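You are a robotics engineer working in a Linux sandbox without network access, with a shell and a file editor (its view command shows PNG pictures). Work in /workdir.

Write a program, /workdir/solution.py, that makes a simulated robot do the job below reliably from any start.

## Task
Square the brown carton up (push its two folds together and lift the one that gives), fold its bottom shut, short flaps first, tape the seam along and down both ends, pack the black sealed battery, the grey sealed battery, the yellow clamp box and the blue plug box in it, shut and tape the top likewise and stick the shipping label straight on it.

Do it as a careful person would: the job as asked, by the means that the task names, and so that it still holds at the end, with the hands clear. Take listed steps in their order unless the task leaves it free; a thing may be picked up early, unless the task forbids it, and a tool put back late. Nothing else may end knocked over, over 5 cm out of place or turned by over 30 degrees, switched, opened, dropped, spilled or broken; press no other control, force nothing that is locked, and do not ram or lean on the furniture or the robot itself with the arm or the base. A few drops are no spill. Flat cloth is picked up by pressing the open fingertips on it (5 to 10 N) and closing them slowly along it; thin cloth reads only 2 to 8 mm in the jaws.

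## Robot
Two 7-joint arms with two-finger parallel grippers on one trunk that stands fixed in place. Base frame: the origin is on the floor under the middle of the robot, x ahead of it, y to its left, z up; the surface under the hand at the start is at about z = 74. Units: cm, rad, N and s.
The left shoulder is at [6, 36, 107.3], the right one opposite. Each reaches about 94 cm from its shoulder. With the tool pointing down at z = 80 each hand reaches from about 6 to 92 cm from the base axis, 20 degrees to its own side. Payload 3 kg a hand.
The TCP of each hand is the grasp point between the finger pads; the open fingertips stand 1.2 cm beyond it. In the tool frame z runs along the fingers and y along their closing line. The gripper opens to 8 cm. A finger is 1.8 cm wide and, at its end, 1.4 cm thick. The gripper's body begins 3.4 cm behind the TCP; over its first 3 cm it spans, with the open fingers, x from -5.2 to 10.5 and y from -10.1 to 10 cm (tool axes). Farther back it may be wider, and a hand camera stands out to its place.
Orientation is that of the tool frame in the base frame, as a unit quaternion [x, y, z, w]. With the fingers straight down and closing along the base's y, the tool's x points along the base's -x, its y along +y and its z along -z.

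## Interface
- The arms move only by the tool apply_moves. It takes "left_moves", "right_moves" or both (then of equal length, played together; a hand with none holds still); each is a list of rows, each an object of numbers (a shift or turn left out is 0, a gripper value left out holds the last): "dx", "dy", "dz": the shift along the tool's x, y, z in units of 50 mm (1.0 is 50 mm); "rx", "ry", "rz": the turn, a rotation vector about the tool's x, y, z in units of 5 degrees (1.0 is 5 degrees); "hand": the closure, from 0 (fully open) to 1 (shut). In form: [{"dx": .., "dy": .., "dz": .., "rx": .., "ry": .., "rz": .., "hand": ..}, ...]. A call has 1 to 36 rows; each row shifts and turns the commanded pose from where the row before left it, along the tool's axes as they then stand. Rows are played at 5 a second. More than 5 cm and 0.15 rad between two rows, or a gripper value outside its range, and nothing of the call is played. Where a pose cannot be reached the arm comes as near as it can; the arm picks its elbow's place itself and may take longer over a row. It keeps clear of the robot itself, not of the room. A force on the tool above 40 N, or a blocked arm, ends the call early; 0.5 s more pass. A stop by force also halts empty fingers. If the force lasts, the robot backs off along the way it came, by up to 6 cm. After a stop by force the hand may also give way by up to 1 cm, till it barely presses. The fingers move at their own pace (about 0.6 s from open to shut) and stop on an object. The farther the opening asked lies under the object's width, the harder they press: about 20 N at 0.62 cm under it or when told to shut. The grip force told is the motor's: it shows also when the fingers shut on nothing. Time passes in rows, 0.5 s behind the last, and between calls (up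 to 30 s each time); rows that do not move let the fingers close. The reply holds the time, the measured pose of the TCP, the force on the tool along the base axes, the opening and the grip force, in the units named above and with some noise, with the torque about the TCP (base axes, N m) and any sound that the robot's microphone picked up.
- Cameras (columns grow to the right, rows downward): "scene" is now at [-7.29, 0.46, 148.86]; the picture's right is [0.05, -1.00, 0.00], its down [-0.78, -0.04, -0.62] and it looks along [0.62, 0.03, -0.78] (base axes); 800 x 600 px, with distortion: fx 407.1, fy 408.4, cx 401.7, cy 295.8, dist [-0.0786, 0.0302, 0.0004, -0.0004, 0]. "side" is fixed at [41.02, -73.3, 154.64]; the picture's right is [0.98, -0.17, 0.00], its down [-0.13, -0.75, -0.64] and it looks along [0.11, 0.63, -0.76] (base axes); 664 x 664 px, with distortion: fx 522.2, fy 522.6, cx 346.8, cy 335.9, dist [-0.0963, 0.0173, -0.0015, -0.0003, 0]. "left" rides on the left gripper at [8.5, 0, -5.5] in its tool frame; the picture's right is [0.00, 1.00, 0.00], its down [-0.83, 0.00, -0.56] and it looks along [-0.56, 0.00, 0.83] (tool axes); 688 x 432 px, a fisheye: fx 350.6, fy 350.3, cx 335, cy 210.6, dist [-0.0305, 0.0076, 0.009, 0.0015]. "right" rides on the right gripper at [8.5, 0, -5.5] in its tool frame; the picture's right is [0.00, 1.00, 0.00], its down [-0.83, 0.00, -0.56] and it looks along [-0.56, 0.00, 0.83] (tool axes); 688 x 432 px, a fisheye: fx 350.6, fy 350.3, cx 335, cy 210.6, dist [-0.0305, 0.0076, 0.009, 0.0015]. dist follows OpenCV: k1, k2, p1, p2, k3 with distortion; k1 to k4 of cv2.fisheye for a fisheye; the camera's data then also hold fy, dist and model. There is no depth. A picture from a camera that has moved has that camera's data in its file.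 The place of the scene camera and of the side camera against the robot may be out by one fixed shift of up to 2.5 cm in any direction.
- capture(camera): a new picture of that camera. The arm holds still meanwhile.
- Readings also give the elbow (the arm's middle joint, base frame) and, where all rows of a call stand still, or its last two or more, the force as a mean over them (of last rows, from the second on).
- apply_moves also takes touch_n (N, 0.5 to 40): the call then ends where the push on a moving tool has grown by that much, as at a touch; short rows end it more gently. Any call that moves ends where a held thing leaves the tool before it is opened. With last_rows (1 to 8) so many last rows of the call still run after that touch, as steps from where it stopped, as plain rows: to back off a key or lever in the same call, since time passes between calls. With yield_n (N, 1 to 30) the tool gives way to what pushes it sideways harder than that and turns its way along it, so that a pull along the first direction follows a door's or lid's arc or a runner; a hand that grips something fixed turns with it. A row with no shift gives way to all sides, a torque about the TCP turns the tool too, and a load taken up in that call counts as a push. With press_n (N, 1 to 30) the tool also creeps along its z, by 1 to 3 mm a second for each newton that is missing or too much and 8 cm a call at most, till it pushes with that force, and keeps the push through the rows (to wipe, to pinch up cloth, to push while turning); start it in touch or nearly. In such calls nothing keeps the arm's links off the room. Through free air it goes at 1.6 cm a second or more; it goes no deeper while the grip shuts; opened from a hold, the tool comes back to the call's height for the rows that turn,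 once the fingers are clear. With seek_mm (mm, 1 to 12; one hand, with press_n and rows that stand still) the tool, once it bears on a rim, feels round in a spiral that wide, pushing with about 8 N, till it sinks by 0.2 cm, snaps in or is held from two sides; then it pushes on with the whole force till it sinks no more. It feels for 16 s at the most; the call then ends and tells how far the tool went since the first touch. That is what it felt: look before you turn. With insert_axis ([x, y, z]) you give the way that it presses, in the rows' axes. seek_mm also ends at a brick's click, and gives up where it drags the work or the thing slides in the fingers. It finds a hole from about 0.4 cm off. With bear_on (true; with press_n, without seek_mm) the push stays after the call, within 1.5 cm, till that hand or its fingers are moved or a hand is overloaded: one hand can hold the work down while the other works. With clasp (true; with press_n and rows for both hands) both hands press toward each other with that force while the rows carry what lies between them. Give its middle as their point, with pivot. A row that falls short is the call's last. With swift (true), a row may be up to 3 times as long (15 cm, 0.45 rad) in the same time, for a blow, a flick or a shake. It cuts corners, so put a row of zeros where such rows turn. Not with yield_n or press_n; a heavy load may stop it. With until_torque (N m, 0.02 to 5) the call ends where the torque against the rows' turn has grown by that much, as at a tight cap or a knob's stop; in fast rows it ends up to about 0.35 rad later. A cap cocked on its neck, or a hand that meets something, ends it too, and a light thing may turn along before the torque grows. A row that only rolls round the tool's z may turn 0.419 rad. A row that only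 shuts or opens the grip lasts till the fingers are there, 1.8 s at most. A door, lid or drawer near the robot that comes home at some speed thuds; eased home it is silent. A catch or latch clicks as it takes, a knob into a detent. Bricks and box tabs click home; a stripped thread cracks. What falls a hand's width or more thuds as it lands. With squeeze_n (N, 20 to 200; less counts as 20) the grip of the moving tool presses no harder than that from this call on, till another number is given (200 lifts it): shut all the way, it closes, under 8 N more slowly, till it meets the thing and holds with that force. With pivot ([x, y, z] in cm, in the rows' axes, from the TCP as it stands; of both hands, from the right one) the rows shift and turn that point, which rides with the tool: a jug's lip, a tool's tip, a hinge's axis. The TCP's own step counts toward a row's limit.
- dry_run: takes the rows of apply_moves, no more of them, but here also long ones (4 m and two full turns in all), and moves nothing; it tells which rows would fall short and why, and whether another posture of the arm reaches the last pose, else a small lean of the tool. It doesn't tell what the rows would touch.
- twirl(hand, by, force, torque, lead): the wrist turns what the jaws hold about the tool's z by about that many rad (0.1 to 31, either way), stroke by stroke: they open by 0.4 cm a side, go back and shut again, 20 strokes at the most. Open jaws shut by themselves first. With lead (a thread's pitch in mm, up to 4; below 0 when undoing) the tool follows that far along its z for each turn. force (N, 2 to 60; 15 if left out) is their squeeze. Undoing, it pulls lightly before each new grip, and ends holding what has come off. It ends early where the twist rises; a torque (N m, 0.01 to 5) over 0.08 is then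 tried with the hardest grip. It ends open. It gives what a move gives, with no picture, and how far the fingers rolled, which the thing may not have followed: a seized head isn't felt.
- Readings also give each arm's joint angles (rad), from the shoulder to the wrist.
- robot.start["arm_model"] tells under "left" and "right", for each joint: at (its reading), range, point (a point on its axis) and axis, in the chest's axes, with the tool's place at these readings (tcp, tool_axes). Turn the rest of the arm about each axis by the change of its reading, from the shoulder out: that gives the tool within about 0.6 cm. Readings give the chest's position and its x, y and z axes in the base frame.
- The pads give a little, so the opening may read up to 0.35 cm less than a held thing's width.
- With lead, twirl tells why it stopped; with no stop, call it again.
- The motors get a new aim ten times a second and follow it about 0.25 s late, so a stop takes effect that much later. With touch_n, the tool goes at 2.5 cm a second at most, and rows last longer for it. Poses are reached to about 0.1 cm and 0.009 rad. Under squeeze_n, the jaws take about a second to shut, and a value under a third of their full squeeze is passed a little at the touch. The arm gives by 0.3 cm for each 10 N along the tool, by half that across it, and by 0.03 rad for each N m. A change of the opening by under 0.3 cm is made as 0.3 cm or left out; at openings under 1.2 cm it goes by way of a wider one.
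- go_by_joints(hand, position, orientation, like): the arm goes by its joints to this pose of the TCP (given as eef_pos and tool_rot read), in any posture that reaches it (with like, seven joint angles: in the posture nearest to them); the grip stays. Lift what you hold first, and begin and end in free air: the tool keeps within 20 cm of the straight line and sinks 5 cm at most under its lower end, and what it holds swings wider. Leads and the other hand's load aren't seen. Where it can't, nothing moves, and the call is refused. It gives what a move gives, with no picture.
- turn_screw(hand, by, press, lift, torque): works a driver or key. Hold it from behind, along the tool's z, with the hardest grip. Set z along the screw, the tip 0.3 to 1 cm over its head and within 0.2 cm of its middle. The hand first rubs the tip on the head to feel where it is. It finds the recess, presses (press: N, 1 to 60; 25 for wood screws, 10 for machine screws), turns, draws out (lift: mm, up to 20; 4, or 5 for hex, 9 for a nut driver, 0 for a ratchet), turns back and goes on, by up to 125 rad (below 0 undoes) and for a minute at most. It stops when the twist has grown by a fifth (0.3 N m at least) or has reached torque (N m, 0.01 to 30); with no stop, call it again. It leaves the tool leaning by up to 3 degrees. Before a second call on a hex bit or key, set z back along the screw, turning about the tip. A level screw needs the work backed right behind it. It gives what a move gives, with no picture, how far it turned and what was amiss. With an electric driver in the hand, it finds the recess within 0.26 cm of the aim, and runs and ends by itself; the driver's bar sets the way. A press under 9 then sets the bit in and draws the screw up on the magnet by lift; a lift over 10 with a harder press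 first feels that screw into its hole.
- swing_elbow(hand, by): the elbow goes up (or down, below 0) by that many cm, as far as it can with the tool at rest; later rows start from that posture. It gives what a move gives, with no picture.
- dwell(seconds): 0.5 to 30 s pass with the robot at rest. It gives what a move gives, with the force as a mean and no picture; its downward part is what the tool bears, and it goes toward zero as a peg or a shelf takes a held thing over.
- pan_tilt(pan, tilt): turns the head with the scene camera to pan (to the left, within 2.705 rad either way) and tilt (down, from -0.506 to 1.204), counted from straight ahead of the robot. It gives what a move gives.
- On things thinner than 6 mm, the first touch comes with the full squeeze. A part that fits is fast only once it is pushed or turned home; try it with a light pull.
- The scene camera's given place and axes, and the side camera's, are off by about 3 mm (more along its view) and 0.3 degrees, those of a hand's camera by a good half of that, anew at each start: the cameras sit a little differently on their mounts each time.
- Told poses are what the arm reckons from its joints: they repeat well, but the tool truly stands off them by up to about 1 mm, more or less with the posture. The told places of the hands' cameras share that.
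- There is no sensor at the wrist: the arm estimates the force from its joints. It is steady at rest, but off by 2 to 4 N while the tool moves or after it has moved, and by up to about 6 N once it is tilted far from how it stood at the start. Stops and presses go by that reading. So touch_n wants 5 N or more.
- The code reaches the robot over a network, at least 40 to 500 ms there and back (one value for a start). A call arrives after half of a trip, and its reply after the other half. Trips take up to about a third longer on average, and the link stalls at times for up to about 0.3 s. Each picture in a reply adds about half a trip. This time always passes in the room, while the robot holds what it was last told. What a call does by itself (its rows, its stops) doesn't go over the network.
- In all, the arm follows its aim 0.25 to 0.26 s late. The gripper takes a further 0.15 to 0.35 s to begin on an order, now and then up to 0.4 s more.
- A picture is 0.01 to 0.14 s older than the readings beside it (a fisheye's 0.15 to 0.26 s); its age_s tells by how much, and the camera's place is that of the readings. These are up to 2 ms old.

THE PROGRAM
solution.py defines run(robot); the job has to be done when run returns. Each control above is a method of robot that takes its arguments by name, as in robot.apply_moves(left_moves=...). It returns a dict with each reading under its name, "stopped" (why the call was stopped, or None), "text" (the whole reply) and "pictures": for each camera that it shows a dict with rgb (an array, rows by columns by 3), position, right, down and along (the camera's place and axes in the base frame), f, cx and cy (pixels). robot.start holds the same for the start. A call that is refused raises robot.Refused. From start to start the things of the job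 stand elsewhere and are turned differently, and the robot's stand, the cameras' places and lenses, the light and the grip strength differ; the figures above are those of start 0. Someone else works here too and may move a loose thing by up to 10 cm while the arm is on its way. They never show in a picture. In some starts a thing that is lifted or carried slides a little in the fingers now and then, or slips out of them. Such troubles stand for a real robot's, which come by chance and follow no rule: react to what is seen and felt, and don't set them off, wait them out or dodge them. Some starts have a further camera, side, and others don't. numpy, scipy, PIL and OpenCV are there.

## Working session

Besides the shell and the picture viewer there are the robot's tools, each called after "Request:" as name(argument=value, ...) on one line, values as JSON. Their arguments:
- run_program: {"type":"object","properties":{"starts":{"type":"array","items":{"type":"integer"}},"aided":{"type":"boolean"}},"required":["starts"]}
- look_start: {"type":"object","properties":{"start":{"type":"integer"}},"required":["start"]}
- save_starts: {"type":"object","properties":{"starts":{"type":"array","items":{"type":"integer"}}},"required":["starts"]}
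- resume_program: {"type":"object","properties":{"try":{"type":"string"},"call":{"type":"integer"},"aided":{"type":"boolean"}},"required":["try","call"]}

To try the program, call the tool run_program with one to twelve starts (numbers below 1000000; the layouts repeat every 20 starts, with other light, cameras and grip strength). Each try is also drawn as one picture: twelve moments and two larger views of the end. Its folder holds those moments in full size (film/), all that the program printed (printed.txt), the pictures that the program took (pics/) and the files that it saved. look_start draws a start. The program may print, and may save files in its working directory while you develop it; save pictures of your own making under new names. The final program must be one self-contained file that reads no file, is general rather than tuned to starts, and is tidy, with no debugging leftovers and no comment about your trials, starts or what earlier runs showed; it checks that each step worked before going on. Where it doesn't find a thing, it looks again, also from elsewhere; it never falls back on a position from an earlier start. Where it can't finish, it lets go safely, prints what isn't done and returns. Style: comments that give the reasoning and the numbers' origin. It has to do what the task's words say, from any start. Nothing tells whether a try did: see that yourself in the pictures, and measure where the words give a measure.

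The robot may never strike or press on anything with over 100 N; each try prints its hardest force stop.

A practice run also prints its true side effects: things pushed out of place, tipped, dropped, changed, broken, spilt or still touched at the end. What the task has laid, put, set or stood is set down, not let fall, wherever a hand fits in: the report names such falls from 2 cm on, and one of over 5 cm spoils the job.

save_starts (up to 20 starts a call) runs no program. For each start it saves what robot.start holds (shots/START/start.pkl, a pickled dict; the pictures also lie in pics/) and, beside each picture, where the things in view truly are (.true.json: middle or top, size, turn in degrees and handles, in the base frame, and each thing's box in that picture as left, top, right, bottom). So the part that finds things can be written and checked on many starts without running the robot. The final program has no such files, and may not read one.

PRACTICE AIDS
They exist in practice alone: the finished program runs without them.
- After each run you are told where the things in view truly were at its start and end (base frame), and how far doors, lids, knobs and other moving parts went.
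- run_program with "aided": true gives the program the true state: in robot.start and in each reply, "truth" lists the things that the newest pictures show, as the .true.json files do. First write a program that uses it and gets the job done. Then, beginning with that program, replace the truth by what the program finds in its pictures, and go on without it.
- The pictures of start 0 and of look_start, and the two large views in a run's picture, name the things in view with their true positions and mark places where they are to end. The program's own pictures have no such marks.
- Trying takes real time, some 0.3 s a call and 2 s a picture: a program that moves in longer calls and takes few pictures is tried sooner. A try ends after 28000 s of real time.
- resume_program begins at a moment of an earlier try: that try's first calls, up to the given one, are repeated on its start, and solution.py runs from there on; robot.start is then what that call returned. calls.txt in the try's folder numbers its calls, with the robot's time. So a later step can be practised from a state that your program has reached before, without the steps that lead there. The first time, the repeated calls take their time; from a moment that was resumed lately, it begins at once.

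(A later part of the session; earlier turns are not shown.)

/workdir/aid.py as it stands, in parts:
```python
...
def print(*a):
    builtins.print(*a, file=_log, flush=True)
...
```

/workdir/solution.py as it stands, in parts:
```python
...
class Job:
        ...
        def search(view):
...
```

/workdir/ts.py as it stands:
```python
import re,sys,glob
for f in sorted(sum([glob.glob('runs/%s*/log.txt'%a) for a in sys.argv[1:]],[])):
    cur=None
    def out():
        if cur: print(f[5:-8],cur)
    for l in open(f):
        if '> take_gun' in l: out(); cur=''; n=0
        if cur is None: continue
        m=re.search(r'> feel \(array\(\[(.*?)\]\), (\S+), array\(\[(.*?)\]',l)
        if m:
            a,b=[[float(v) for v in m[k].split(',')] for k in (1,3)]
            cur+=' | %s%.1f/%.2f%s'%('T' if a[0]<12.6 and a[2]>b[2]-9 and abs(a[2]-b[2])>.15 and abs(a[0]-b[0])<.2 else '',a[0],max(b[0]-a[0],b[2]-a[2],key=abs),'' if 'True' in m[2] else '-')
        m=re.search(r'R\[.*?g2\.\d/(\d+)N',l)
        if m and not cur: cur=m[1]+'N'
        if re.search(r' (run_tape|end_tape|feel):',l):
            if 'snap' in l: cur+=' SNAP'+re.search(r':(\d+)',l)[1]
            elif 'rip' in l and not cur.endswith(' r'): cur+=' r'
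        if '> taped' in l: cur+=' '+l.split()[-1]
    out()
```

Request:
run_program(starts=[231,224,260,261,262,263,265,266,267,268,269,270])

```text
start 231: the program ran to its end; ended at 1051 s after 525 calls; force stops 0; side effects: none; picture: runs/146_start231/film.png
truly, at the start (base frame, cm): brown carton middle [43.7, 6.8, 74.2], turned -93.0 degrees; black sealed battery middle [67.1, 30.3, 76.9], turned 137.0 degrees; brown carton inside top [39.2, 7.0, 82.8], turned -93.0 degrees; grey sealed battery middle [50.6, 23.6, 76.9], turned -164.0 degrees; yellow clamp box middle [66.5, 14.9, 76.0], turned -17.0 degrees; blue plug box middle [42.3, 37.5, 76.2], turned 81.0 degrees; shipping label middle [62.0, -25.7, 81.5], turned -76.0 degrees; brown carton back wall middle [42.9, -10.2, 75.2], turned to 178.0 degrees (shut 90.0, open 0.0); brown carton back bottom flap middle [33.6, -9.8, 75.2], turned to 0.0 degrees (shut 90.0, open 0.0); brown carton back top flap middle [52.3, -10.6, 75.2], turned to 0.0 degrees (shut 90.0, open 0.0); brown carton left wall middle [43.9, 10.3, 74.9], turned to 2.0 degrees (shut 90.0, open 0.0); brown carton front bottom flap middle [34.3, 7.2, 74.2], turned to 0.0 degrees (shut 90.0, open 0.0); brown carton left bottom flap middle [34.9, 10.7, 74.9], turned to 0.0 degrees (shut 90.0, open 0.0); brown carton front top flap middle [53.1, 6.4, 74.2], turned to 0.0 degrees (shut 90.0, open 0.0); brown carton left top flap middle [52.8, 9.9, 74.9], turned to 0.0 degrees (shut 90.0, open 0.0); red tape gun middle [39.5, -35.6, 76.9], turned 35.0 degrees
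truly, at the end (base frame, cm): brown carton middle [52.0, 15.7, 79.2], turned 0.0 degrees; black sealed battery middle [47.0, 4.3, 77.6], turned 91.0 degrees; brown carton inside top [52.0, 7.0, 74.8], turned 0.0 degrees; grey sealed battery middle [53.8, 4.2, 77.2], turned 90.0 degrees; yellow clamp box middle [61.5, 4.3, 76.7], turned -89.0 degrees; blue plug box middle [42.6, 4.2, 77.0], turned 91.0 degrees; shipping label middle [52.3, 2.7, 84.5], turned -90.0 degrees; red tape gun middle [39.7, -35.3, 76.9], turned 34.0 degrees; brown carton front top flap middle [52.0, 11.4, 84.3], turned to 90.2 degrees (shut 90.0, open 0.0); label feeder middle [64.5, -25.1, 77.7], turned -76.0 degrees; brown carton left top flap middle [44.4, 7.1, 83.9], turned to 89.9 degrees (shut 90.0, open 0.0)
truly, parts that move: brown carton back wall turns from 90 (shut) to 0 (open) degrees: 178 at the start, 45.2 to 178 on the way, 91.9 at the end; brown carton back bottom flap turns from 90 (shut) to 0 (open) degrees: 0 at the start, -63.4 to 90.3 on the way, 90 at the end; brown carton back top flap turns from 90 (shut) to 0 (open) degrees: 0 at the start, -71.5 to 90.3 on the way, 90.1 at the end; brown carton left wall turns from 90 (shut) to 0 (open) degrees: 2 at the start, 2 to 134.8 on the way, 88.1 at the end; brown carton front bottom flap turns from 90 (shut) to 0 (open) degrees: 0 at the start, -0.4 to 90.3 on the way, 90 at the end; brown carton left bottom flap turns from 90 (shut) to 0 (open) degrees: 0 at the start, 0 to 114.9 on the way, 89.7 at the end; brown carton front top flap turns from 90 (shut) to 0 (open) degrees: 0 at the start, -0.2 to 90.3 on the way, 90.2 at the end; brown carton left top flap turns from 90 (shut) to 0 (open) degrees: 0 at the start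, 0 to 113.5 on the way, 89.9 at the end

start 224: the program ran to its end; ended at 971 s after 444 calls; force stops 0; side effects: none; picture: runs/146_start224/film.png
truly, at the start (base frame, cm): black sealed battery middle [34.7, 24.1, 76.9], turned 66.0 degrees; brown carton inside top [49.9, 5.5, 82.8], turned -123.0 degrees; grey sealed battery middle [55.6, 27.8, 76.9], turned 121.0 degrees; yellow clamp box middle [40.6, 38.6, 76.0], turned 85.0 degrees; blue plug box middle [68.1, 30.8, 76.2], turned 101.0 degrees; shipping label middle [65.6, -29.2, 81.5], turned -90.0 degrees; label feeder middle [68.2, -29.2, 77.7], turned -90.0 degrees; carton leaflet middle [87.9, -14.0, 87.3], turned -96.0 degrees; brown carton back top flap middle [52.4, -16.3, 75.2], turned to 0.0 degrees (shut 90.0, open 0.0); brown carton left bottom flap middle [48.0, 10.9, 74.9], turned to 0.0 degrees (shut 90.0, open 0.0); brown carton right top flap middle [50.1, -19.0, 74.5], turned to -0.0 degrees (shut 90.0, open 0.0); brown carton front top flap middle [61.5, -2.0, 74.2], turned to 0.0 degrees (shut 90.0, open 0.0); brown carton front bottom flap middle [45.7, 8.1, 74.2], turned to 0.0 degrees (shut 90.0, open 0.0); brown carton left top flap middle [63.1, 1.2, 74.9], turned to 0.0 degrees (shut 90.0, open 0.0); brown carton back wall middle [44.5, -11.2, 75.2], turned to 178.0 degrees (shut 90.0, open 0.0); brown carton left wall middle [55.5, 6.0, 74.9], turned to 2.0 degrees (shut 90.0, open 0.0)
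truly, at the end (base frame, cm): brown carton middle [51.5, 15.5, 79.2], turned 0.0 degrees; black sealed battery middle [46.5, 4.0, 77.6], turned 90.0 degrees; brown carton inside top [51.4, 6.8, 74.8], turned 0.0 degrees; grey sealed battery middle [53.1, 4.1, 77.2], turned 90.0 degrees; yellow clamp box middle [60.9, 3.8, 76.7], turned 90.0 degrees; blue plug box middle [42.1, 4.0, 77.0], turned 90.0 degrees; shipping label middle [52.0, 2.8, 84.5], turned -91.0 degrees; red tape gun middle [43.9, -41.7, 76.9], turned 34.0 degrees; brown carton front top flap middle [51.4, 11.2, 84.3], turned to 90.2 degrees (shut 90.0, open 0.0); label feeder middle [68.2, -29.2, 77.7], turned -90.0 degrees; brown carton left top flap middle [43.8, 7.0, 83.9], turned to 89.9 degrees (shut 90.0, open 0.0)
truly, parts that move: brown carton back top flap turns from 90 (shut) to 0 (open) degrees: 0 at the start, -71.2 to 90.3 on the way, 90 at the end; brown carton left bottom flap turns from 90 (shut) to 0 (open) degrees: 0 at the start, 0 to 114.2 on the way, 89.7 at the end; brown carton right top flap turns from 90 (shut) to 0 (open) degrees: -0 at the start, -0.1 to 114.3 on the way, 89.9 at the end; brown carton front top flap turns from 90 (shut) to 0 (open) degrees: 0 at the start, -0.4 to 90.3 on the way, 90.2 at the end; brown carton front bottom flap turns from 90 (shut) to 0 (open) degrees: 0 at the start, -0.3 to 90.3 on the way, 90 at the end; brown carton left top flap turns from 90 (shut) to 0 (open) degrees: 0 at the start, -0.1 to 113.1 on the way, 89.9 at the end; brown carton back wall turns from 90 (shut) to 0 (open) degrees: 178 at the start, 45.7 to 178 on the way, 91.8 at the end; brown carton left wall turns from 90 (shut) to 0 (open) degrees: 2 at the start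, 2 to 134.3 on the way, 88.2 at the end

start 260: the program ran to its end; ended at 1072 s after 437 calls; force stops 0; side effects: none; picture: runs/146_start260/film.png
truly, at the start (base frame, cm): brown carton middle [43.2, -5.8, 74.2], turned -82.0 degrees; black sealed battery middle [40.6, 14.4, 76.9], turned 77.0 degrees; brown carton inside top [38.8, -6.5, 82.8], turned -82.0 degrees; grey sealed battery middle [58.9, 22.3, 76.9], turned -57.0 degrees; yellow clamp box middle [48.5, 32.6, 76.0], turned 30.0 degrees; blue plug box middle [66.3, 3.9, 76.2], turned 57.0 degrees; shipping label middle [72.8, -38.3, 81.5], turned -95.0 degrees; brown carton back top flap middle [55.0, -21.3, 75.2], turned to 0.0 degrees (shut 90.0, open 0.0); brown carton right top flap middle [55.1, -24.8, 74.5], turned to -0.0 degrees (shut 90.0, open 0.0); brown carton back wall middle [45.7, -22.7, 75.2], turned to 178.0 degrees (shut 90.0, open 0.0); brown carton right wall middle [46.2, -26.2, 74.5], turned to 2.0 degrees (shut 90.0, open 0.0); brown carton back bottom flap middle [36.4, -24.0, 75.2], turned to 0.0 degrees (shut 90.0, open 0.0); brown carton front top flap middle [52.5, -4.5, 74.2], turned to 0.0 degrees (shut 90.0, open 0.0); brown carton right bottom flap middle [37.3, -27.4, 74.5], turned to -0.0 degrees (shut 90.0, open 0.0); brown carton left top flap middle [51.6, -1.1, 74.9], turned to 0.0 degrees (shut 90.0, open 0.0); brown carton left wall middle [42.7, -2.4, 74.9], turned to 2.0 degrees (shut 90.0, open 0.0)
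truly, at the end (base frame, cm): brown carton middle [51.7, 15.4, 79.2], turned 0.0 degrees; black sealed battery middle [46.5, 4.3, 77.6], turned 91.0 degrees; brown carton inside top [51.6, 6.8, 74.8], turned 0.0 degrees; grey sealed battery middle [52.9, 4.2, 77.2], turned -90.0 degrees; yellow clamp box middle [60.9, 3.9, 76.7], turned -91.0 degrees; blue plug box middle [42.0, 4.2, 77.0], turned 91.0 degrees; shipping label middle [51.4, 3.0, 84.5], turned -89.0 degrees; red tape gun middle [49.9, -50.3, 76.9], turned 31.0 degrees; brown carton front top flap middle [51.7, 11.1, 84.3], turned to 90.2 degrees (shut 90.0, open 0.0); brown carton left top flap middle [43.9, 6.9, 83.9], turned to 89.9 degrees (shut 90.0, open 0.0)
truly, parts that move: brown carton back top flap turns from 90 (shut) to 0 (open) degrees: 0 at the start, -71.3 to 90.3 on the way, 90.1 at the end; brown carton right top flap turns from 90 (shut) to 0 (open) degrees: -0 at the start, -0 to 115.5 on the way, 89.9 at the end; brown carton back wall turns from 90 (shut) to 0 (open) degrees: 178 at the start, 45.5 to 178 on the way, 91 at the end; brown carton right wall turns from 90 (shut) to 0 (open) degrees: 2 at the start, 2 to 134.5 on the way, 89 at the end; brown carton back bottom flap turns from 90 (shut) to 0 (open) degrees: 0 at the start, -63.6 to 90.3 on the way, 90 at the end; brown carton front top flap turns from 90 (shut) to 0 (open) degrees: 0 at the start, -0.6 to 90.3 on the way, 90.2 at the end; brown carton right bottom flap turns from 90 (shut) to 0 (open) degrees: -0 at the start, -0 to 114.2 on the way, 89.7 at the end; brown carton left top flap turns from 90 (shut) to 0 (open) degrees: 0 at the start, 0 to 113.6 on the way, 89.9 at the end

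start 261: the program ran to its end; ended at 1081 s after 491 calls; force stops 1, the hardest at 48 N; side effects: none; picture: runs/146_start261/film.png
truly, at the start (base frame, cm): brown carton middle [43.1, 8.4, 74.2], turned -83.0 degrees; black sealed battery middle [45.0, 26.8, 76.9], turned -179.0 degrees; brown carton inside top [38.7, 7.8, 82.8], turned -83.0 degrees; grey sealed battery middle [37.6, 39.5, 76.9], turned 81.0 degrees; yellow clamp box middle [63.9, 15.5, 76.0], turned 167.0 degrees; blue plug box middle [64.9, 40.4, 76.2], turned 139.0 degrees; shipping label middle [63.0, -34.0, 81.5], turned -91.0 degrees; carton leaflet middle [83.1, 4.3, 87.3], turned -83.0 degrees; brown carton back top flap middle [54.5, -7.4, 75.2], turned to 0.0 degrees (shut 90.0, open 0.0); brown carton left top flap middle [51.6, 12.9, 74.9], turned to 0.0 degrees (shut 90.0, open 0.0); brown carton left wall middle [42.7, 11.8, 74.9], turned to 2.0 degrees (shut 90.0, open 0.0); brown carton front top flap middle [52.4, 9.5, 74.2], turned to 0.0 degrees (shut 90.0, open 0.0); brown carton back wall middle [45.1, -8.5, 75.2], turned to 178.0 degrees (shut 90.0, open 0.0); brown carton left bottom flap middle [33.7, 10.8, 74.9], turned to 0.0 degrees (shut 90.0, open 0.0); label feeder middle [65.6, -34.0, 77.7], turned -91.0 degrees
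truly, at the end (base frame, cm): brown carton middle [51.2, 15.6, 79.2], turned 0.0 degrees; black sealed battery middle [46.2, 4.2, 77.6], turned 91.0 degrees; brown carton inside top [51.2, 6.9, 74.8], turned 0.0 degrees; grey sealed battery middle [52.8, 4.1, 77.2], turned 90.0 degrees; yellow clamp box middle [60.7, 4.0, 76.7], turned 89.0 degrees; blue plug box middle [41.8, 4.2, 77.0], turned 91.0 degrees; shipping label middle [52.6, 2.8, 84.5], turned -90.0 degrees; red tape gun middle [38.9, -35.4, 76.9], turned 33.0 degrees; label feeder middle [65.6, -34.0, 77.7], turned -91.0 degrees; brown carton front top flap middle [51.2, 11.3, 84.3], turned to 90.2 degrees (shut 90.0, open 0.0); brown carton left top flap middle [43.5, 7.1, 83.9], turned to 89.9 degrees (shut 90.0, open 0.0)
truly, parts that move: brown carton back top flap turns from 90 (shut) to 0 (open) degrees: 0 at the start, -71.2 to 90.3 on the way, 90 at the end; brown carton left top flap turns from 90 (shut) to 0 (open) degrees: 0 at the start, 0 to 113.3 on the way, 89.9 at the end; brown carton left wall turns from 90 (shut) to 0 (open) degrees: 2 at the start, 2 to 134.5 on the way, 88.2 at the end; brown carton front top flap turns from 90 (shut) to 0 (open) degrees: 0 at the start, -1.3 to 90.3 on the way, 90.2 at the end; brown carton back wall turns from 90 (shut) to 0 (open) degrees: 178 at the start, 45.5 to 178 on the way, 91.8 at the end; brown carton left bottom flap turns from 90 (shut) to 0 (open) degrees: 0 at the start, 0 to 114.9 on the way, 89.7 at the end; brown carton back bottom flap turns from 90 (shut) to 0 (open) degrees: 0 at the start, -63.6 to 90.3 on the way, 90 at the end; brown carton front bottom flap turns from 90 (shut) to 0 (open) degrees: 0 at the start, -0.3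 to 90.3 on the way, 90 at the end

start 262: the program ran to its end; ended at 970 s after 446 calls; force stops 0; side effects: none; picture: runs/146_start262/film.png
truly, at the start (base frame, cm): brown carton middle [44.3, 8.2, 74.2], turned -74.0 degrees; black sealed battery middle [48.5, 29.0, 76.9], turned -165.0 degrees; brown carton inside top [40.0, 7.0, 82.8], turned -74.0 degrees; grey sealed battery middle [35.0, 41.9, 76.9], turned -62.0 degrees; yellow clamp box middle [44.9, 40.9, 76.0], turned 171.0 degrees; blue plug box middle [59.9, 32.0, 76.2], turned 115.0 degrees; shipping label middle [67.0, -28.1, 81.5], turned -86.0 degrees; brown carton back top flap middle [57.9, -5.6, 75.2], turned to 0.0 degrees (shut 90.0, open 0.0); carton leaflet middle [87.6, 2.9, 87.3], turned -91.0 degrees; brown carton right top flap middle [58.5, -9.1, 74.5], turned to -0.0 degrees (shut 90.0, open 0.0); brown carton back wall middle [48.9, -8.1, 75.2], turned to 178.0 degrees (shut 90.0, open 0.0); brown carton right wall middle [49.9, -11.5, 74.5], turned to 2.0 degrees (shut 90.0, open 0.0); brown carton front top flap middle [53.4, 10.8, 74.2], turned to 0.0 degrees (shut 90.0, open 0.0); label feeder middle [69.6, -27.9, 77.7], turned -86.0 degrees; brown carton left top flap middle [52.0, 14.0, 74.9], turned to 0.0 degrees (shut 90.0, open 0.0); brown carton back bottom flap middle [39.9, -10.7, 75.2], turned to 0.0 degrees (shut 90.0, open 0.0)
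truly, at the end (base frame, cm): brown carton middle [52.1, 15.7, 79.2], turned 0.0 degrees; black sealed battery middle [47.1, 4.2, 77.6], turned 90.0 degrees; brown carton inside top [52.1, 7.0, 74.8], turned 0.0 degrees; grey sealed battery middle [53.7, 4.2, 77.2], turned -91.0 degrees; yellow clamp box middle [61.6, 4.0, 76.7], turned 90.0 degrees; blue plug box middle [42.7, 4.2, 77.0], turned 90.0 degrees; shipping label middle [52.6, 2.9, 84.5], turned -90.0 degrees; red tape gun middle [45.4, -33.5, 76.9], turned 32.0 degrees; brown carton front top flap middle [52.1, 11.3, 84.3], turned to 90.2 degrees (shut 90.0, open 0.0); brown carton left top flap middle [44.4, 7.1, 83.9], turned to 89.9 degrees (shut 90.0, open 0.0)
truly, parts that move: brown carton back top flap turns from 90 (shut) to 0 (open) degrees: 0 at the start, -71.2 to 90.3 on the way, 90.1 at the end; brown carton right top flap turns from 90 (shut) to 0 (open) degrees: -0 at the start, -0 to 115 on the way, 89.9 at the end; brown carton back wall turns from 90 (shut) to 0 (open) degrees: 178 at the start, 45.7 to 178 on the way, 91.5 at the end; brown carton right wall turns from 90 (shut) to 0 (open) degrees: 2 at the start, 2 to 134.3 on the way, 88.5 at the end; brown carton front top flap turns from 90 (shut) to 0 (open) degrees: 0 at the start, 0 to 90.3 on the way, 90.2 at the end; brown carton left top flap turns from 90 (shut) to 0 (open) degrees: 0 at the start, 0 to 113.2 on the way, 89.9 at the end; brown carton back bottom flap turns from 90 (shut) to 0 (open) degrees: 0 at the start, -63.5 to 90.3 on the way, 90 at the end; brown carton left wall turns from 90 (shut) to 0 (open) degrees: 2 at the start, 2 to 134.3 on the way, 88.5 at the end

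start 263: the program ran to its end; ended at 950 s after 447 calls; force stops 0; side effects: none; picture: runs/146_start263/film.png
truly, at the start (base frame, cm): brown carton middle [39.1, 5.9, 74.2], turned -95.0 degrees; black sealed battery middle [68.8, 19.3, 76.9], turned -55.0 degrees; brown carton inside top [34.7, 6.2, 82.8], turned -95.0 degrees; grey sealed battery middle [32.9, 28.0, 76.9], turned -74.0 degrees; yellow clamp box middle [42.6, 33.9, 76.0], turned -144.0 degrees; blue plug box middle [55.4, 25.1, 76.2], turned -166.0 degrees; shipping label middle [61.1, -36.6, 81.5], turned -86.0 degrees; brown carton back top flap middle [47.0, -11.9, 75.2], turned to 0.0 degrees (shut 90.0, open 0.0); brown carton right top flap middle [46.3, -15.4, 74.5], turned to -0.0 degrees (shut 90.0, open 0.0); brown carton back wall middle [37.7, -11.1, 75.2], turned to 178.0 degrees (shut 90.0, open 0.0); brown carton right wall middle [37.4, -14.6, 74.5], turned to 2.0 degrees (shut 90.0, open 0.0); brown carton front top flap middle [48.5, 5.0, 74.2], turned to 0.0 degrees (shut 90.0, open 0.0); label feeder middle [63.7, -36.4, 77.7], turned -86.0 degrees; brown carton left top flap middle [48.4, 8.6, 74.9], turned to 0.0 degrees (shut 90.0, open 0.0); brown carton left wall middle [39.5, 9.4, 74.9], turned to 2.0 degrees (shut 90.0, open 0.0); brown carton back bottom flap middle [28.3, -10.3, 75.2], turned to 0.0 degrees (shut 90.0, open 0.0)
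truly, at the end (base frame, cm): brown carton middle [51.8, 15.5, 79.2], turned 0.0 degrees; black sealed battery middle [46.7, 4.4, 77.6], turned -90.0 degrees; brown carton inside top [51.8, 6.8, 74.8], turned 0.0 degrees; grey sealed battery middle [53.3, 4.2, 77.2], turned -90.0 degrees; yellow clamp box middle [61.2, 4.0, 76.7], turned 90.0 degrees; blue plug box middle [42.3, 4.1, 77.0], turned 90.0 degrees; shipping label middle [52.1, 2.4, 84.5], turned -90.0 degrees; red tape gun middle [41.0, -41.2, 76.9], turned 34.0 degrees; label feeder middle [63.7, -36.4, 77.7], turned -86.0 degrees; brown carton front top flap middle [51.8, 11.1, 84.3], turned to 90.2 degrees (shut 90.0, open 0.0); brown carton left top flap middle [44.1, 6.9, 83.9], turned to 89.9 degrees (shut 90.0, open 0.0)
truly, parts that move: brown carton back top flap turns from 90 (shut) to 0 (open) degrees: 0 at the start, -71.4 to 90.3 on the way, 90.1 at the end; brown carton right top flap turns from 90 (shut) to 0 (open) degrees: -0 at the start, -0.1 to 114.6 on the way, 89.9 at the end; brown carton back wall turns from 90 (shut) to 0 (open) degrees: 178 at the start, 45 to 178 on the way, 91.1 at the end; brown carton right wall turns from 90 (shut) to 0 (open) degrees: 2 at the start, 2 to 135 on the way, 88.9 at the end; brown carton front top flap turns from 90 (shut) to 0 (open) degrees: 0 at the start, -0.4 to 90.3 on the way, 90.2 at the end; brown carton left top flap turns from 90 (shut) to 0 (open) degrees: 0 at the start, -0.3 to 113.4 on the way, 89.9 at the end; brown carton left wall turns from 90 (shut) to 0 (open) degrees: 2 at the start, 2 to 135 on the way, 88.9 at the end; brown carton back bottom flap turns from 90 (shut) to 0 (open) degrees: 0 at the start, -63.4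 to 90.3 on the way, 90 at the end

start 265: the program ran to its end; ended at 931 s after 442 calls; force stops 0; side effects: none; picture: runs/146_start265/film.png
truly, at the start (base frame, cm): brown carton middle [49.0, 13.3, 74.2], turned -86.0 degrees; black sealed battery middle [53.5, 33.4, 76.9], turned 175.0 degrees; brown carton inside top [44.5, 13.0, 82.8], turned -86.0 degrees; grey sealed battery middle [73.4, 32.6, 76.9], turned -49.0 degrees; yellow clamp box middle [46.4, 51.3, 76.0], turned 40.0 degrees; blue plug box middle [70.5, 16.9, 76.2], turned -33.0 degrees; shipping label middle [70.5, -25.0, 81.5], turned -90.0 degrees; brown carton back wall middle [50.1, -3.6, 75.2], turned to 178.0 degrees (shut 90.0, open 0.0); brown carton back bottom flap middle [40.7, -4.2, 75.2], turned to 0.0 degrees (shut 90.0, open 0.0); brown carton back top flap middle [59.5, -3.0, 75.2], turned to 0.0 degrees (shut 90.0, open 0.0); brown carton left wall middle [48.8, 16.8, 74.9], turned to 2.0 degrees (shut 90.0, open 0.0); brown carton left top flap middle [57.7, 17.4, 74.9], turned to 0.0 degrees (shut 90.0, open 0.0); brown carton left bottom flap middle [39.8, 16.2, 74.9], turned to 0.0 degrees (shut 90.0, open 0.0); brown carton front bottom flap middle [39.6, 12.7, 74.2], turned to 0.0 degrees (shut 90.0, open 0.0); red tape gun middle [49.5, -30.6, 76.9], turned 35.0 degrees; brown carton front top flap middle [58.3, 13.9, 74.2], turned to 0.0 degrees (shut 90.0, open 0.0)
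truly, at the end (base frame, cm): brown carton middle [51.6, 15.6, 79.2], turned 0.0 degrees; black sealed battery middle [46.3, 4.4, 77.6], turned 91.0 degrees; brown carton inside top [51.5, 7.0, 74.8], turned 0.0 degrees; grey sealed battery middle [52.8, 4.2, 77.2], turned -91.0 degrees; yellow clamp box middle [60.8, 4.1, 76.7], turned -90.0 degrees; blue plug box middle [41.9, 4.4, 77.0], turned -89.0 degrees; shipping label middle [52.0, 2.8, 84.5], turned -90.0 degrees; red tape gun middle [50.1, -30.1, 76.9], turned 34.0 degrees; brown carton front top flap middle [51.5, 11.3, 84.3], turned to 90.2 degrees (shut 90.0, open 0.0); brown carton left top flap middle [43.8, 7.0, 83.9], turned to 89.9 degrees (shut 90.0, open 0.0)
truly, parts that move: brown carton back wall turns from 90 (shut) to 0 (open) degrees: 178 at the start, 45.3 to 178 on the way, 90.7 at the end; brown carton back bottom flap turns from 90 (shut) to 0 (open) degrees: 0 at the start, -63.5 to 90.3 on the way, 90 at the end; brown carton back top flap turns from 90 (shut) to 0 (open) degrees: 0 at the start, -70.9 to 90.3 on the way, 90.1 at the end; brown carton left wall turns from 90 (shut) to 0 (open) degrees: 2 at the start, 2 to 134.7 on the way, 89.3 at the end; brown carton left top flap turns from 90 (shut) to 0 (open) degrees: 0 at the start, 0 to 113.7 on the way, 89.9 at the end; brown carton left bottom flap turns from 90 (shut) to 0 (open) degrees: 0 at the start, 0 to 114.1 on the way, 89.7 at the end; brown carton front bottom flap turns from 90 (shut) to 0 (open) degrees: 0 at the start, -0.5 to 90.3 on the way, 90 at the end; brown carton front top flap turns from 90 (shut) to 0 (open) degrees: 0 at the start, -0.6 to 90.3 on the way, 90.2 at the end

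start 266: the program ran to its end; ended at 1074 s after 458 calls; force stops 0; side effects: none; picture: runs/146_start266/film.png
truly, at the start (base frame, cm): brown carton middle [63.3, -3.9, 74.2], turned -169.0 degrees; black sealed battery middle [41.8, 24.7, 76.9], turned -150.0 degrees; brown carton inside top [62.5, 0.5, 82.8], turned -169.0 degrees; grey sealed battery middle [49.1, 36.1, 76.9], turned 26.0 degrees; yellow clamp box middle [71.0, 17.2, 76.0], turned -66.0 degrees; blue plug box middle [64.8, 41.3, 76.2], turned 56.0 degrees; shipping label middle [70.5, -35.0, 81.5], turned -90.0 degrees; brown carton back top flap middle [48.4, -16.3, 75.2], turned to 0.0 degrees (shut 90.0, open 0.0); brown carton right top flap middle [44.8, -16.5, 74.5], turned to -0.0 degrees (shut 90.0, open 0.0); brown carton back wall middle [46.6, -7.1, 75.2], turned to 178.0 degrees (shut 90.0, open 0.0); brown carton front top flap middle [65.1, -13.2, 74.2], turned to 0.0 degrees (shut 90.0, open 0.0); brown carton right wall middle [43.2, -7.7, 74.5], turned to 2.0 degrees (shut 90.0, open 0.0); brown carton left top flap middle [68.4, -12.1, 74.9], turned to 0.0 degrees (shut 90.0, open 0.0); red tape gun middle [49.5, -40.6, 76.9], turned 35.0 degrees; brown carton left wall middle [66.8, -3.3, 74.9], turned to 2.0 degrees (shut 90.0, open 0.0); brown carton back bottom flap middle [44.9, 2.2, 75.2], turned to 0.0 degrees (shut 90.0, open 0.0)
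truly, at the end (base frame, cm): brown carton middle [51.0, 15.3, 79.2], turned -1.0 degrees; black sealed battery middle [46.0, 3.9, 77.6], turned 90.0 degrees; brown carton inside top [50.9, 6.6, 74.8], turned -1.0 degrees; grey sealed battery middle [52.3, 3.6, 77.2], turned -92.0 degrees; yellow clamp box middle [60.3, 3.4, 76.7], turned -91.0 degrees; blue plug box middle [41.6, 3.9, 77.0], turned 91.0 degrees; shipping label middle [52.6, 2.0, 84.5], turned -91.0 degrees; red tape gun middle [50.7, -40.5, 76.9], turned 32.0 degrees; brown carton front top flap middle [51.0, 11.0, 84.3], turned to 90.2 degrees (shut 90.0, open 0.0); brown carton left top flap middle [43.3, 6.8, 83.9], turned to 89.9 degrees (shut 90.0, open 0.0)
truly, parts that move: brown carton back top flap turns from 90 (shut) to 0 (open) degrees: 0 at the start, -71.3 to 90.3 on the way, 90.1 at the end; brown carton right top flap turns from 90 (shut) to 0 (open) degrees: -0 at the start, -0.1 to 114.9 on the way, 89.9 at the end; brown carton back wall turns from 90 (shut) to 0 (open) degrees: 178 at the start, 46 to 178 on the way, 91.9 at the end; brown carton front top flap turns from 90 (shut) to 0 (open) degrees: 0 at the start, 0 to 90.3 on the way, 90.2 at the end; brown carton right wall turns from 90 (shut) to 0 (open) degrees: 2 at the start, 2 to 134 on the way, 88.1 at the end; brown carton left top flap turns from 90 (shut) to 0 (open) degrees: 0 at the start, 0 to 113.4 on the way, 89.9 at the end; brown carton left wall turns from 90 (shut) to 0 (open) degrees: 2 at the start, 2 to 134 on the way, 88.1 at the end; brown carton back bottom flap turns from 90 (shut) to 0 (open) degrees: 0 at the start, -63.4 to 90.3 on the way, 90 at the end

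start 267: the program ran to its end; ended at 1047 s after 453 calls; force stops 1, the hardest at 45 N; side effects: none; picture: runs/146_start267/film.png
truly, at the start (base frame, cm): brown carton middle [36.7, 10.8, 74.2], turned -91.0 degrees; black sealed battery middle [37.2, 28.5, 76.9], turned 174.0 degrees; brown carton inside top [32.2, 10.8, 82.8], turned -91.0 degrees; grey sealed battery middle [62.3, 24.0, 76.9], turned 141.0 degrees; yellow clamp box middle [60.2, -8.7, 76.0], turned 127.0 degrees; blue plug box middle [49.2, 41.7, 76.2], turned -10.0 degrees; shipping label middle [61.0, -37.5, 81.5], turned -94.0 degrees; carton leaflet middle [81.3, -0.5, 87.3], turned -97.0 degrees; label feeder middle [63.6, -37.7, 77.7], turned -94.0 degrees; brown carton left top flap middle [45.7, 14.2, 74.9], turned to 0.0 degrees (shut 90.0, open 0.0); brown carton left wall middle [36.8, 14.3, 74.9], turned to 2.0 degrees (shut 90.0, open 0.0); brown carton back top flap middle [45.8, -6.3, 75.2], turned to 0.0 degrees (shut 90.0, open 0.0); brown carton left bottom flap middle [27.8, 14.4, 74.9], turned to 0.0 degrees (shut 90.0, open 0.0); brown carton front top flap middle [46.1, 10.6, 74.2], turned to 0.0 degrees (shut 90.0, open 0.0); brown carton front bottom flap middle [27.3, 10.9, 74.2], turned to 0.0 degrees (shut 90.0, open 0.0)
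truly, at the end (base frame, cm): brown carton middle [51.1, 15.6, 79.2], turned 0.0 degrees; black sealed battery middle [46.0, 4.2, 77.6], turned 91.0 degrees; brown carton inside top [51.2, 7.0, 74.8], turned 0.0 degrees; grey sealed battery middle [52.5, 4.1, 77.2], turned 90.0 degrees; blue plug box middle [41.6, 4.0, 77.0], turned -89.0 degrees; shipping label middle [50.7, 2.7, 84.5], turned -91.0 degrees; red tape gun middle [39.3, -45.8, 76.9], turned 32.0 degrees; label feeder middle [63.6, -37.7, 77.7], turned -94.0 degrees; brown carton front top flap middle [51.1, 11.3, 84.3], turned to 90.2 degrees (shut 90.0, open 0.0); brown carton left top flap middle [43.4, 6.9, 83.9], turned to 89.9 degrees (shut 90.0, open 0.0)
truly, parts that move: brown carton left top flap turns from 90 (shut) to 0 (open) degrees: 0 at the start, 0 to 113.7 on the way, 89.9 at the end; brown carton left wall turns from 90 (shut) to 0 (open) degrees: 2 at the start, 2 to 134.2 on the way, 89.3 at the end; brown carton back top flap turns from 90 (shut) to 0 (open) degrees: 0 at the start, -71.2 to 90.3 on the way, 90.1 at the end; brown carton left bottom flap turns from 90 (shut) to 0 (open) degrees: 0 at the start, 0 to 114.9 on the way, 89.7 at the end; brown carton front top flap turns from 90 (shut) to 0 (open) degrees: 0 at the start, -0.7 to 90.3 on the way, 90.2 at the end; brown carton front bottom flap turns from 90 (shut) to 0 (open) degrees: 0 at the start, -1.5 to 90.3 on the way, 90 at the end; brown carton back wall turns from 90 (shut) to 0 (open) degrees: 178 at the start, 45.8 to 178 on the way, 90.7 at the end; brown carton back bottom flap turns from 90 (shut) to 0 (open) degrees: 0 at the start, -63.3 to 90.3 on the way, 90 at the end

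start 268: the program ran to its end; ended at 931 s after 440 calls; force stops 0; side effects: none; picture: runs/146_start268/film.png
truly, at the start (base frame, cm): black sealed battery middle [48.1, 28.0, 76.9], turned 173.0 degrees; brown carton inside top [65.8, 16.6, 82.8], turned -162.0 degrees; grey sealed battery middle [83.5, 40.0, 76.9], turned 170.0 degrees; yellow clamp box middle [64.0, 36.5, 76.0], turned -4.0 degrees; blue plug box middle [46.2, 44.4, 76.2], turned 9.0 degrees; shipping label middle [77.0, -22.1, 81.5], turned -92.0 degrees; label feeder middle [79.6, -22.2, 77.7], turned -92.0 degrees; brown carton back top flap middle [53.9, -1.8, 75.2], turned to 0.0 degrees (shut 90.0, open 0.0); brown carton front top flap middle [70.1, 3.5, 74.2], turned to 0.0 degrees (shut 90.0, open 0.0); brown carton right top flap middle [50.5, -2.5, 74.5], turned to -0.0 degrees (shut 90.0, open 0.0); brown carton left top flap middle [73.3, 4.9, 74.9], turned to 0.0 degrees (shut 90.0, open 0.0); brown carton back wall middle [51.0, 7.1, 75.2], turned to 178.0 degrees (shut 90.0, open 0.0); brown carton back bottom flap middle [48.1, 16.0, 75.2], turned to 0.0 degrees (shut 90.0, open 0.0); brown carton right wall middle [47.7, 6.0, 74.5], turned to 2.0 degrees (shut 90.0, open 0.0); brown carton right bottom flap middle [44.9, 14.6, 74.5], turned to -0.0 degrees (shut 90.0, open 0.0); brown carton left wall middle [70.5, 13.5, 74.9], turned to 2.0 degrees (shut 90.0, open 0.0)
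truly, at the end (base frame, cm): brown carton middle [51.9, 15.5, 79.2], turned -1.0 degrees; black sealed battery middle [46.5, 4.0, 77.6], turned 90.0 degrees; brown carton inside top [51.8, 6.8, 74.8], turned -1.0 degrees; grey sealed battery middle [52.9, 4.0, 77.2], turned 89.0 degrees; yellow clamp box middle [60.7, 3.6, 76.7], turned -91.0 degrees; blue plug box middle [42.1, 4.2, 77.0], turned -90.0 degrees; shipping label middle [50.9, 2.8, 84.5], turned -92.0 degrees; red tape gun middle [58.0, -41.8, 76.9], turned 11.0 degrees; brown carton front top flap middle [51.8, 11.2, 84.3], turned to 90.2 degrees (shut 90.0, open 0.0); brown carton left top flap middle [43.9, 6.9, 83.9], turned to 89.9 degrees (shut 90.0, open 0.0)
truly, parts that move: brown carton back top flap turns from 90 (shut) to 0 (open) degrees: 0 at the start, -71.1 to 90.3 on the way, 90.1 at the end; brown carton front top flap turns from 90 (shut) to 0 (open) degrees: 0 at the start, -0.3 to 90.3 on the way, 90.2 at the end; brown carton right top flap turns from 90 (shut) to 0 (open) degrees: -0 at the start, -0.1 to 115.1 on the way, 89.9 at the end; brown carton left top flap turns from 90 (shut) to 0 (open) degrees: 0 at the start, 0 to 113.7 on the way, 89.9 at the end; brown carton back wall turns from 90 (shut) to 0 (open) degrees: 178 at the start, 45.6 to 178 on the way, 90.5 at the end; brown carton back bottom flap turns from 90 (shut) to 0 (open) degrees: 0 at the start, -63.7 to 90.3 on the way, 90 at the end; brown carton right wall turns from 90 (shut) to 0 (open) degrees: 2 at the start, 2 to 134.4 on the way, 89.5 at the end; brown carton right bottom flap turns from 90 (shut) to 0 (open) degrees: -0 at the start, -0 to 116.3 on the way, 89.7 at the end

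start 269: the program ran to its end; ended at 1115 s after 445 calls; force stops 0; side effects: none; picture: runs/146_start269/film.png
truly, at the start (base frame, cm): brown carton middle [44.5, 19.1, 74.2], turned -46.0 degrees; black sealed battery middle [51.8, 37.5, 76.9], turned 144.0 degrees; brown carton inside top [41.3, 16.0, 82.8], turned -46.0 degrees; grey sealed battery middle [60.7, 40.3, 76.9], turned -100.0 degrees; yellow clamp box middle [55.1, 53.7, 76.0], turned 160.0 degrees; blue plug box middle [36.1, 44.1, 76.2], turned -127.0 degrees; shipping label middle [62.4, -23.1, 81.5], turned -90.0 degrees; brown carton back bottom flap middle [49.6, 0.3, 75.2], turned to 0.0 degrees (shut 90.0, open 0.0); brown carton back wall middle [56.3, 6.8, 75.2], turned to 178.0 degrees (shut 90.0, open 0.0); brown carton front bottom flap middle [37.8, 12.6, 74.2], turned to 0.0 degrees (shut 90.0, open 0.0); brown carton back top flap middle [63.1, 13.3, 75.2], turned to 0.0 degrees (shut 90.0, open 0.0); brown carton left bottom flap middle [35.6, 15.4, 74.9], turned to 0.0 degrees (shut 90.0, open 0.0); brown carton left wall middle [42.1, 21.6, 74.9], turned to 2.0 degrees (shut 90.0, open 0.0); brown carton front top flap middle [51.3, 25.6, 74.2], turned to 0.0 degrees (shut 90.0, open 0.0); brown carton left top flap middle [48.6, 27.8, 74.9], turned to 0.0 degrees (shut 90.0, open 0.0); label feeder middle [64.9, -23.1, 77.7], turned -90.0 degrees
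truly, at the end (base frame, cm): brown carton middle [51.9, 17.6, 79.2], turned 0.0 degrees; black sealed battery middle [46.9, 6.3, 77.6], turned 91.0 degrees; brown carton inside top [51.9, 8.9, 74.8], turned 0.0 degrees; grey sealed battery middle [53.3, 6.2, 77.2], turned -90.0 degrees; yellow clamp box middle [61.5, 5.9, 76.7], turned 89.0 degrees; blue plug box middle [42.5, 6.2, 77.0], turned -89.0 degrees; shipping label middle [51.0, 4.9, 84.5], turned -91.0 degrees; red tape gun middle [39.8, -34.1, 76.9], turned 32.0 degrees; brown carton front top flap middle [51.9, 13.3, 84.3], turned to 90.2 degrees (shut 90.0, open 0.0); brown carton left top flap middle [44.2, 9.0, 83.9], turned to 89.9 degrees (shut 90.0, open 0.0); label feeder middle [65.0, -23.1, 77.7], turned -90.0 degrees
truly, parts that move: brown carton back bottom flap turns from 90 (shut) to 0 (open) degrees: 0 at the start, -63.7 to 90.3 on the way, 90 at the end; brown carton back wall turns from 90 (shut) to 0 (open) degrees: 178 at the start, 46.2 to 178 on the way, 91.3 at the end; brown carton front bottom flap turns from 90 (shut) to 0 (open) degrees: 0 at the start, -0.5 to 90.3 on the way, 90 at the end; brown carton back top flap turns from 90 (shut) to 0 (open) degrees: 0 at the start, -71.5 to 90.3 on the way, 90.1 at the end; brown carton left bottom flap turns from 90 (shut) to 0 (open) degrees: 0 at the start, 0 to 114.9 on the way, 89.7 at the end; brown carton left wall turns from 90 (shut) to 0 (open) degrees: 2 at the start, 2 to 133.8 on the way, 88.7 at the end; brown carton front top flap turns from 90 (shut) to 0 (open) degrees: 0 at the start, -0.4 to 90.3 on the way, 90.2 at the end; brown carton left top flap turns from 90 (shut) to 0 (open) degrees: 0 at the start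, 0 to 113.3 on the way, 89.9 at the end

start 270: the program ran to its end; ended at 1045 s after 430 calls; force stops 0; side effects: none; picture: runs/146_start270/film.png
truly, at the start (base frame, cm): brown carton middle [54.7, -9.1, 74.2], turned -102.0 degrees; black sealed battery middle [80.1, -1.5, 76.9], turned -48.0 degrees; brown carton inside top [50.3, -8.2, 82.8], turned -102.0 degrees; grey sealed battery middle [52.9, 14.6, 76.9], turned 143.0 degrees; yellow clamp box middle [45.4, 30.9, 76.0], turned 62.0 degrees; blue plug box middle [58.5, 35.5, 76.2], turned 30.0 degrees; shipping label middle [77.0, -44.8, 81.5], turned -89.0 degrees; brown carton back top flap middle [60.4, -27.7, 75.2], turned to 0.0 degrees (shut 90.0, open 0.0); brown carton right top flap middle [59.4, -31.0, 74.5], turned to -0.0 degrees (shut 90.0, open 0.0); brown carton back wall middle [51.3, -25.8, 75.2], turned to 178.0 degrees (shut 90.0, open 0.0); brown carton right wall middle [50.5, -29.2, 74.5], turned to 2.0 degrees (shut 90.0, open 0.0); brown carton front top flap middle [63.9, -11.0, 74.2], turned to 0.0 degrees (shut 90.0, open 0.0); brown carton back bottom flap middle [42.1, -23.9, 75.2], turned to 0.0 degrees (shut 90.0, open 0.0); brown carton left top flap middle [64.2, -7.5, 74.9], turned to 0.0 degrees (shut 90.0, open 0.0); brown carton right bottom flap middle [41.7, -27.4, 74.5], turned to -0.0 degrees (shut 90.0, open 0.0); brown carton left wall middle [55.4, -5.7, 74.9], turned to 2.0 degrees (shut 90.0, open 0.0)
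truly, at the end (base frame, cm): brown carton middle [52.4, 15.6, 79.2], turned 0.0 degrees; black sealed battery middle [47.2, 4.3, 77.6], turned -90.0 degrees; brown carton inside top [52.4, 6.9, 74.8], turned 0.0 degrees; grey sealed battery middle [53.9, 4.2, 77.2], turned 90.0 degrees; yellow clamp box middle [61.8, 3.9, 76.7], turned 89.0 degrees; blue plug box middle [42.8, 4.3, 77.0], turned -90.0 degrees; shipping label middle [52.3, 2.8, 84.5], turned -90.0 degrees; red tape gun middle [54.4, -52.6, 76.9], turned 31.0 degrees; brown carton front top flap middle [52.4, 11.3, 84.3], turned to 90.2 degrees (shut 90.0, open 0.0); brown carton left top flap middle [44.6, 7.0, 83.9], turned to 89.9 degrees (shut 90.0, open 0.0)
truly, parts that move: brown carton back top flap turns from 90 (shut) to 0 (open) degrees: 0 at the start, -71.4 to 90.3 on the way, 90.1 at the end; brown carton right top flap turns from 90 (shut) to 0 (open) degrees: -0 at the start, -0 to 113 on the way, 89.9 at the end; brown carton back wall turns from 90 (shut) to 0 (open) degrees: 178 at the start, 45.4 to 178 on the way, 90.5 at the end; brown carton right wall turns from 90 (shut) to 0 (open) degrees: 2 at the start, 2 to 134.6 on the way, 89.5 at the end; brown carton front top flap turns from 90 (shut) to 0 (open) degrees: 0 at the start, -1.4 to 90.3 on the way, 90.2 at the end; brown carton back bottom flap turns from 90 (shut) to 0 (open) degrees: 0 at the start, -63.2 to 90.3 on the way, 90 at the end; brown carton left top flap turns from 90 (shut) to 0 (open) degrees: 0 at the start, 0 to 113.5 on the way, 89.9 at the end; brown carton right bottom flap turns from 90 (shut) to 0 (open) degrees: -0 at the start, -0 to 116 on the way, 89.7 at the end
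```

```bash
cd /workdir; nproc; for d in runs/146_*; do echo $d $(stat -c %w $d/log.txt | cut -c12-19) $(stat -c %y $d/log.txt | cut -c12-19) $(stat -c %y $d/film.png | cut -c12-19) "$(cat $d/printed.txt | tr '\n' ' ' | cut -c1-80)" $(grep -c TROUBLE $d/log.txt); done; python3 ts.py 146_start231 146_start224 | cut -c1-150; grep -h TROUBLE runs/146_*/log.txt | cut -c1-150; grep -h "limit" runs/146_*/log.txt | cut -c1-60; grep "put_in (\|count_in" runs/146_start267/log.txt | cut -c1-100; ./mk final; python3 -m pyflakes solution.py; grep -n "LOG\|open(" solution.py | head; wc -l solution.py
```

```text
2
runs/146_start224 10:04:43 10:45:31 00:00:00  0
runs/146_start231 09:59:21 10:47:54 00:00:00  1
runs/146_start260 10:03:01 10:48:14 00:00:00  0
runs/146_start261 09:59:23 10:47:54 00:00:00  1
runs/146_start262 09:59:05 10:47:17 00:00:00  0
runs/146_start263 10:02:58 10:44:25 00:00:00  0
runs/146_start265 10:02:33 10:43:48 00:00:00  0
runs/146_start266 09:59:21 10:46:47 00:00:00  0
runs/146_start267 10:05:08 10:47:14 00:00:00  1
runs/146_start268 10:02:49 10:44:06 00:00:00  0
runs/146_start269 10:04:33 10:49:33 00:00:00  0
runs/146_start270 10:05:19 10:48:03 00:00:00  0
146_start224 21N | 13.3/0.34 | 12.4/0.57- r | T11.7/0.29 r | -12.8/-0.42- r SNAP1159 True
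146_start224 21N | 13.5/0.33 r | 12.6/0.49- r | 11.9/0.12 r | -12.6/-0.49- SNAP1149 SNAP1159 True
146_start231 19N | 13.2/0.37 | 12.3/0.51- r | T11.7/0.36 r | T-12.8/-0.21- r SNAP1159 True
146_start231 19N | 13.3/0.32 | 12.5/0.64 | 11.5/0.40- | 10.6/0.53- | 10.6/0.48-
146_start231 20N | 13.3/0.29 | 12.4/0.53- | T11.7/0.37 r | -13.1/-0.45 SNAP1149 SNAP1159 True
TROUBLE Trouble('the tape does not take hold') ['attempt:119', 'once:1190', 'run_tape:1110', 'start_tape:1079']
TROUBLE Trouble('stopped in row 11 (left hand): the force on the tool passed its limit at 48 N (the readings are from after the  ['attempt:119', 'fold
TROUBLE Trouble('stopped in row 9 (left hand): the force on the tool passed its limit at 45 N (the readings are from after the s ['attempt:119', 'fold
 301.5 fold:771 L[43.0,7.7,97.7] F[2,-0,5] g0.0 R[56.2,-12.9
TROUBLE Trouble('stopped in row 11 (left hand): the force on
 307.8 fold:771 L[41.9,7.7,98.0] F[-1,-2,0] g1.0 R[55.1,-14.
TROUBLE Trouble('stopped in row 9 (left hand): the force on 
 595.5 count_in:1254 L[51.1,7.7,101.0] F[0,1,1] g8.0  J[0.4,0.0,0.2,2.2,-0.0,0.9,-1.0]  
 595.5 count_in:1256 PIC ['left']
       > count_in (23, ['yellow clamp box', 'blue plug box', 'black sealed battery', 'grey sealed ba
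       > put_in ('yellow clamp box', None)
 644.1 count_in:1254 L[51.0,7.7,101.0] F[2,0,-1] g8.0  J[0.3,0.0,0.2,2.2,-0.0,0.9,-1.0]  
 644.1 count_in:1256 PIC ['left']
       > count_in (68, ['blue plug box', 'black sealed battery', 'grey sealed battery'])
       > put_in ('blue plug box', None)
 689.8 count_in:1254 L[51.0,7.7,101.0] F[0,-0,0] g8.0  J[0.4,0.0,0.2,2.2,-0.0,0.9,-1.0]  
 689.8 count_in:1256 PIC ['left']
       > count_in (116, ['black sealed battery', 'grey sealed battery'])
       > put_in ('black sealed battery', None)
 728.0 count_in:1254 L[51.0,7.8,101.1] F[2,-1,0] g8.0  J[0.4,0.0,0.2,2.2,-0.0,0.9,-1.0]  
 728.0 count_in:1256 PIC ['left']
       > count_in (145, ['grey sealed battery'])
       > put_in ('grey sealed battery', None)
 759.8 count_in:1254 L[51.0,7.7,101.1] F[1,-2,1] g8.0  J[0.4,0.0,0.2,2.2,-0.0,0.9,-1.0]  
 759.8 count_in:1256 PIC ['left']
       > count_in (179, [])
2260 solution.py
python3.13: No module named pyflakes
```

```bash
cd /workdir && python3 -c "
import ast,re
s=open('solution.py').read(); ast.parse(s)
for i,l in enumerate(s.split('\n'),1):
    if re.search(r'(#|\"\"\").*\b(trial|practice|debug|truth|start \d|run \d|earlier|tried|TODO)\b',l,re.I) or 'print(' in l or len(l)>135: print(i,l.strip()[:140])
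"; tail -32 solution.py
```

```text
666 ROLL = np.concatenate([disc(ROLL_MIDDLE + 2.4 * Z, 5), disc(ROLL_MIDDLE - 2.4 * Z, 5), [face(V(7.3, 4.4, 0.55), V(7.9, -8.5, 0), 4.8 * Z)],
852 return footprint(shadow, margin)
855 def footprint(points, margin=0.0):
1186 if clear and on_table(self.edges, 2)[footprint(moved.faces())].all():
1290 busy = footprint(self.station.point(WORKING_ROOM), 1.5)
1292 busy |= footprint(self.start.point(SQUARING_ROOM), 1.5)
1293 busy |= footprint(self.start.point(cloud(((-14, -16, 0), (14, 16, 0)))), 1)
1295 busy |= footprint(place.point(FLAT), 2)
1303 bodies |= footprint(corners([thing]))
1307 busy |= footprint(other.place.point([(0, side * (other.size[1] / 2 + 3.5), 0) for side in (1, -1)]), 1)
1375 return ((footprint(item.faces()) & busy).any() or item.place.y < self.station.y + 17
1590 if min(self.flaps[:2]) > 35 and min(self.flaps[2:]) > 70:       # an earlier attempt got that far
1593 # An earlier attempt may have left flaps part way in; under 8 degrees is only the error of the fit.
1682 taken |= footprint(corners([thing]))
2259 print('Stopped: %s. Not done: %s.' % (why, ', '.join(name for name, _ in steps[done:])))
        if fit < 0.4 or abs(yaw - place.yaw) > 6:           # its outer edge is hard to tell from the light table behind it
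            raise Trouble('the label is not seen to lie flat and straight on the carton')

    # -------------------------------------------------------------------------- the whole

    def steps(self):
        def step(work, look_again):
            return lambda: self.attempt(work, look_again)

        return [('finding the things', self.survey),
                ('squaring the carton up', step(self.square, self.see_table)),
                ('standing it up', self.stand_up),
                ('folding the bottom', self.fold_bottom),
                ('taping the bottom', self.tape),
                ('turning the carton over', self.turn_upright),
                ('packing it', step(self.pack, self.see_box)),
                ('folding the top', self.shut),
                ('taping the top', self.tape),
                ('sticking the label on', self.stick_label),
                ('taking the hands away', self.park)]


def run(robot):
    job = Job(robot)
    steps = job.steps()
    for done, (_, step) in enumerate(steps):
        try:
            step()
        except Exception as why:                            # whatever went wrong, nothing is left in the hands
            job.let_go()
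            print('Stopped: %s. Not done: %s.' % (why, ', '.join(name for name, _ in steps[done:])))
            return
```

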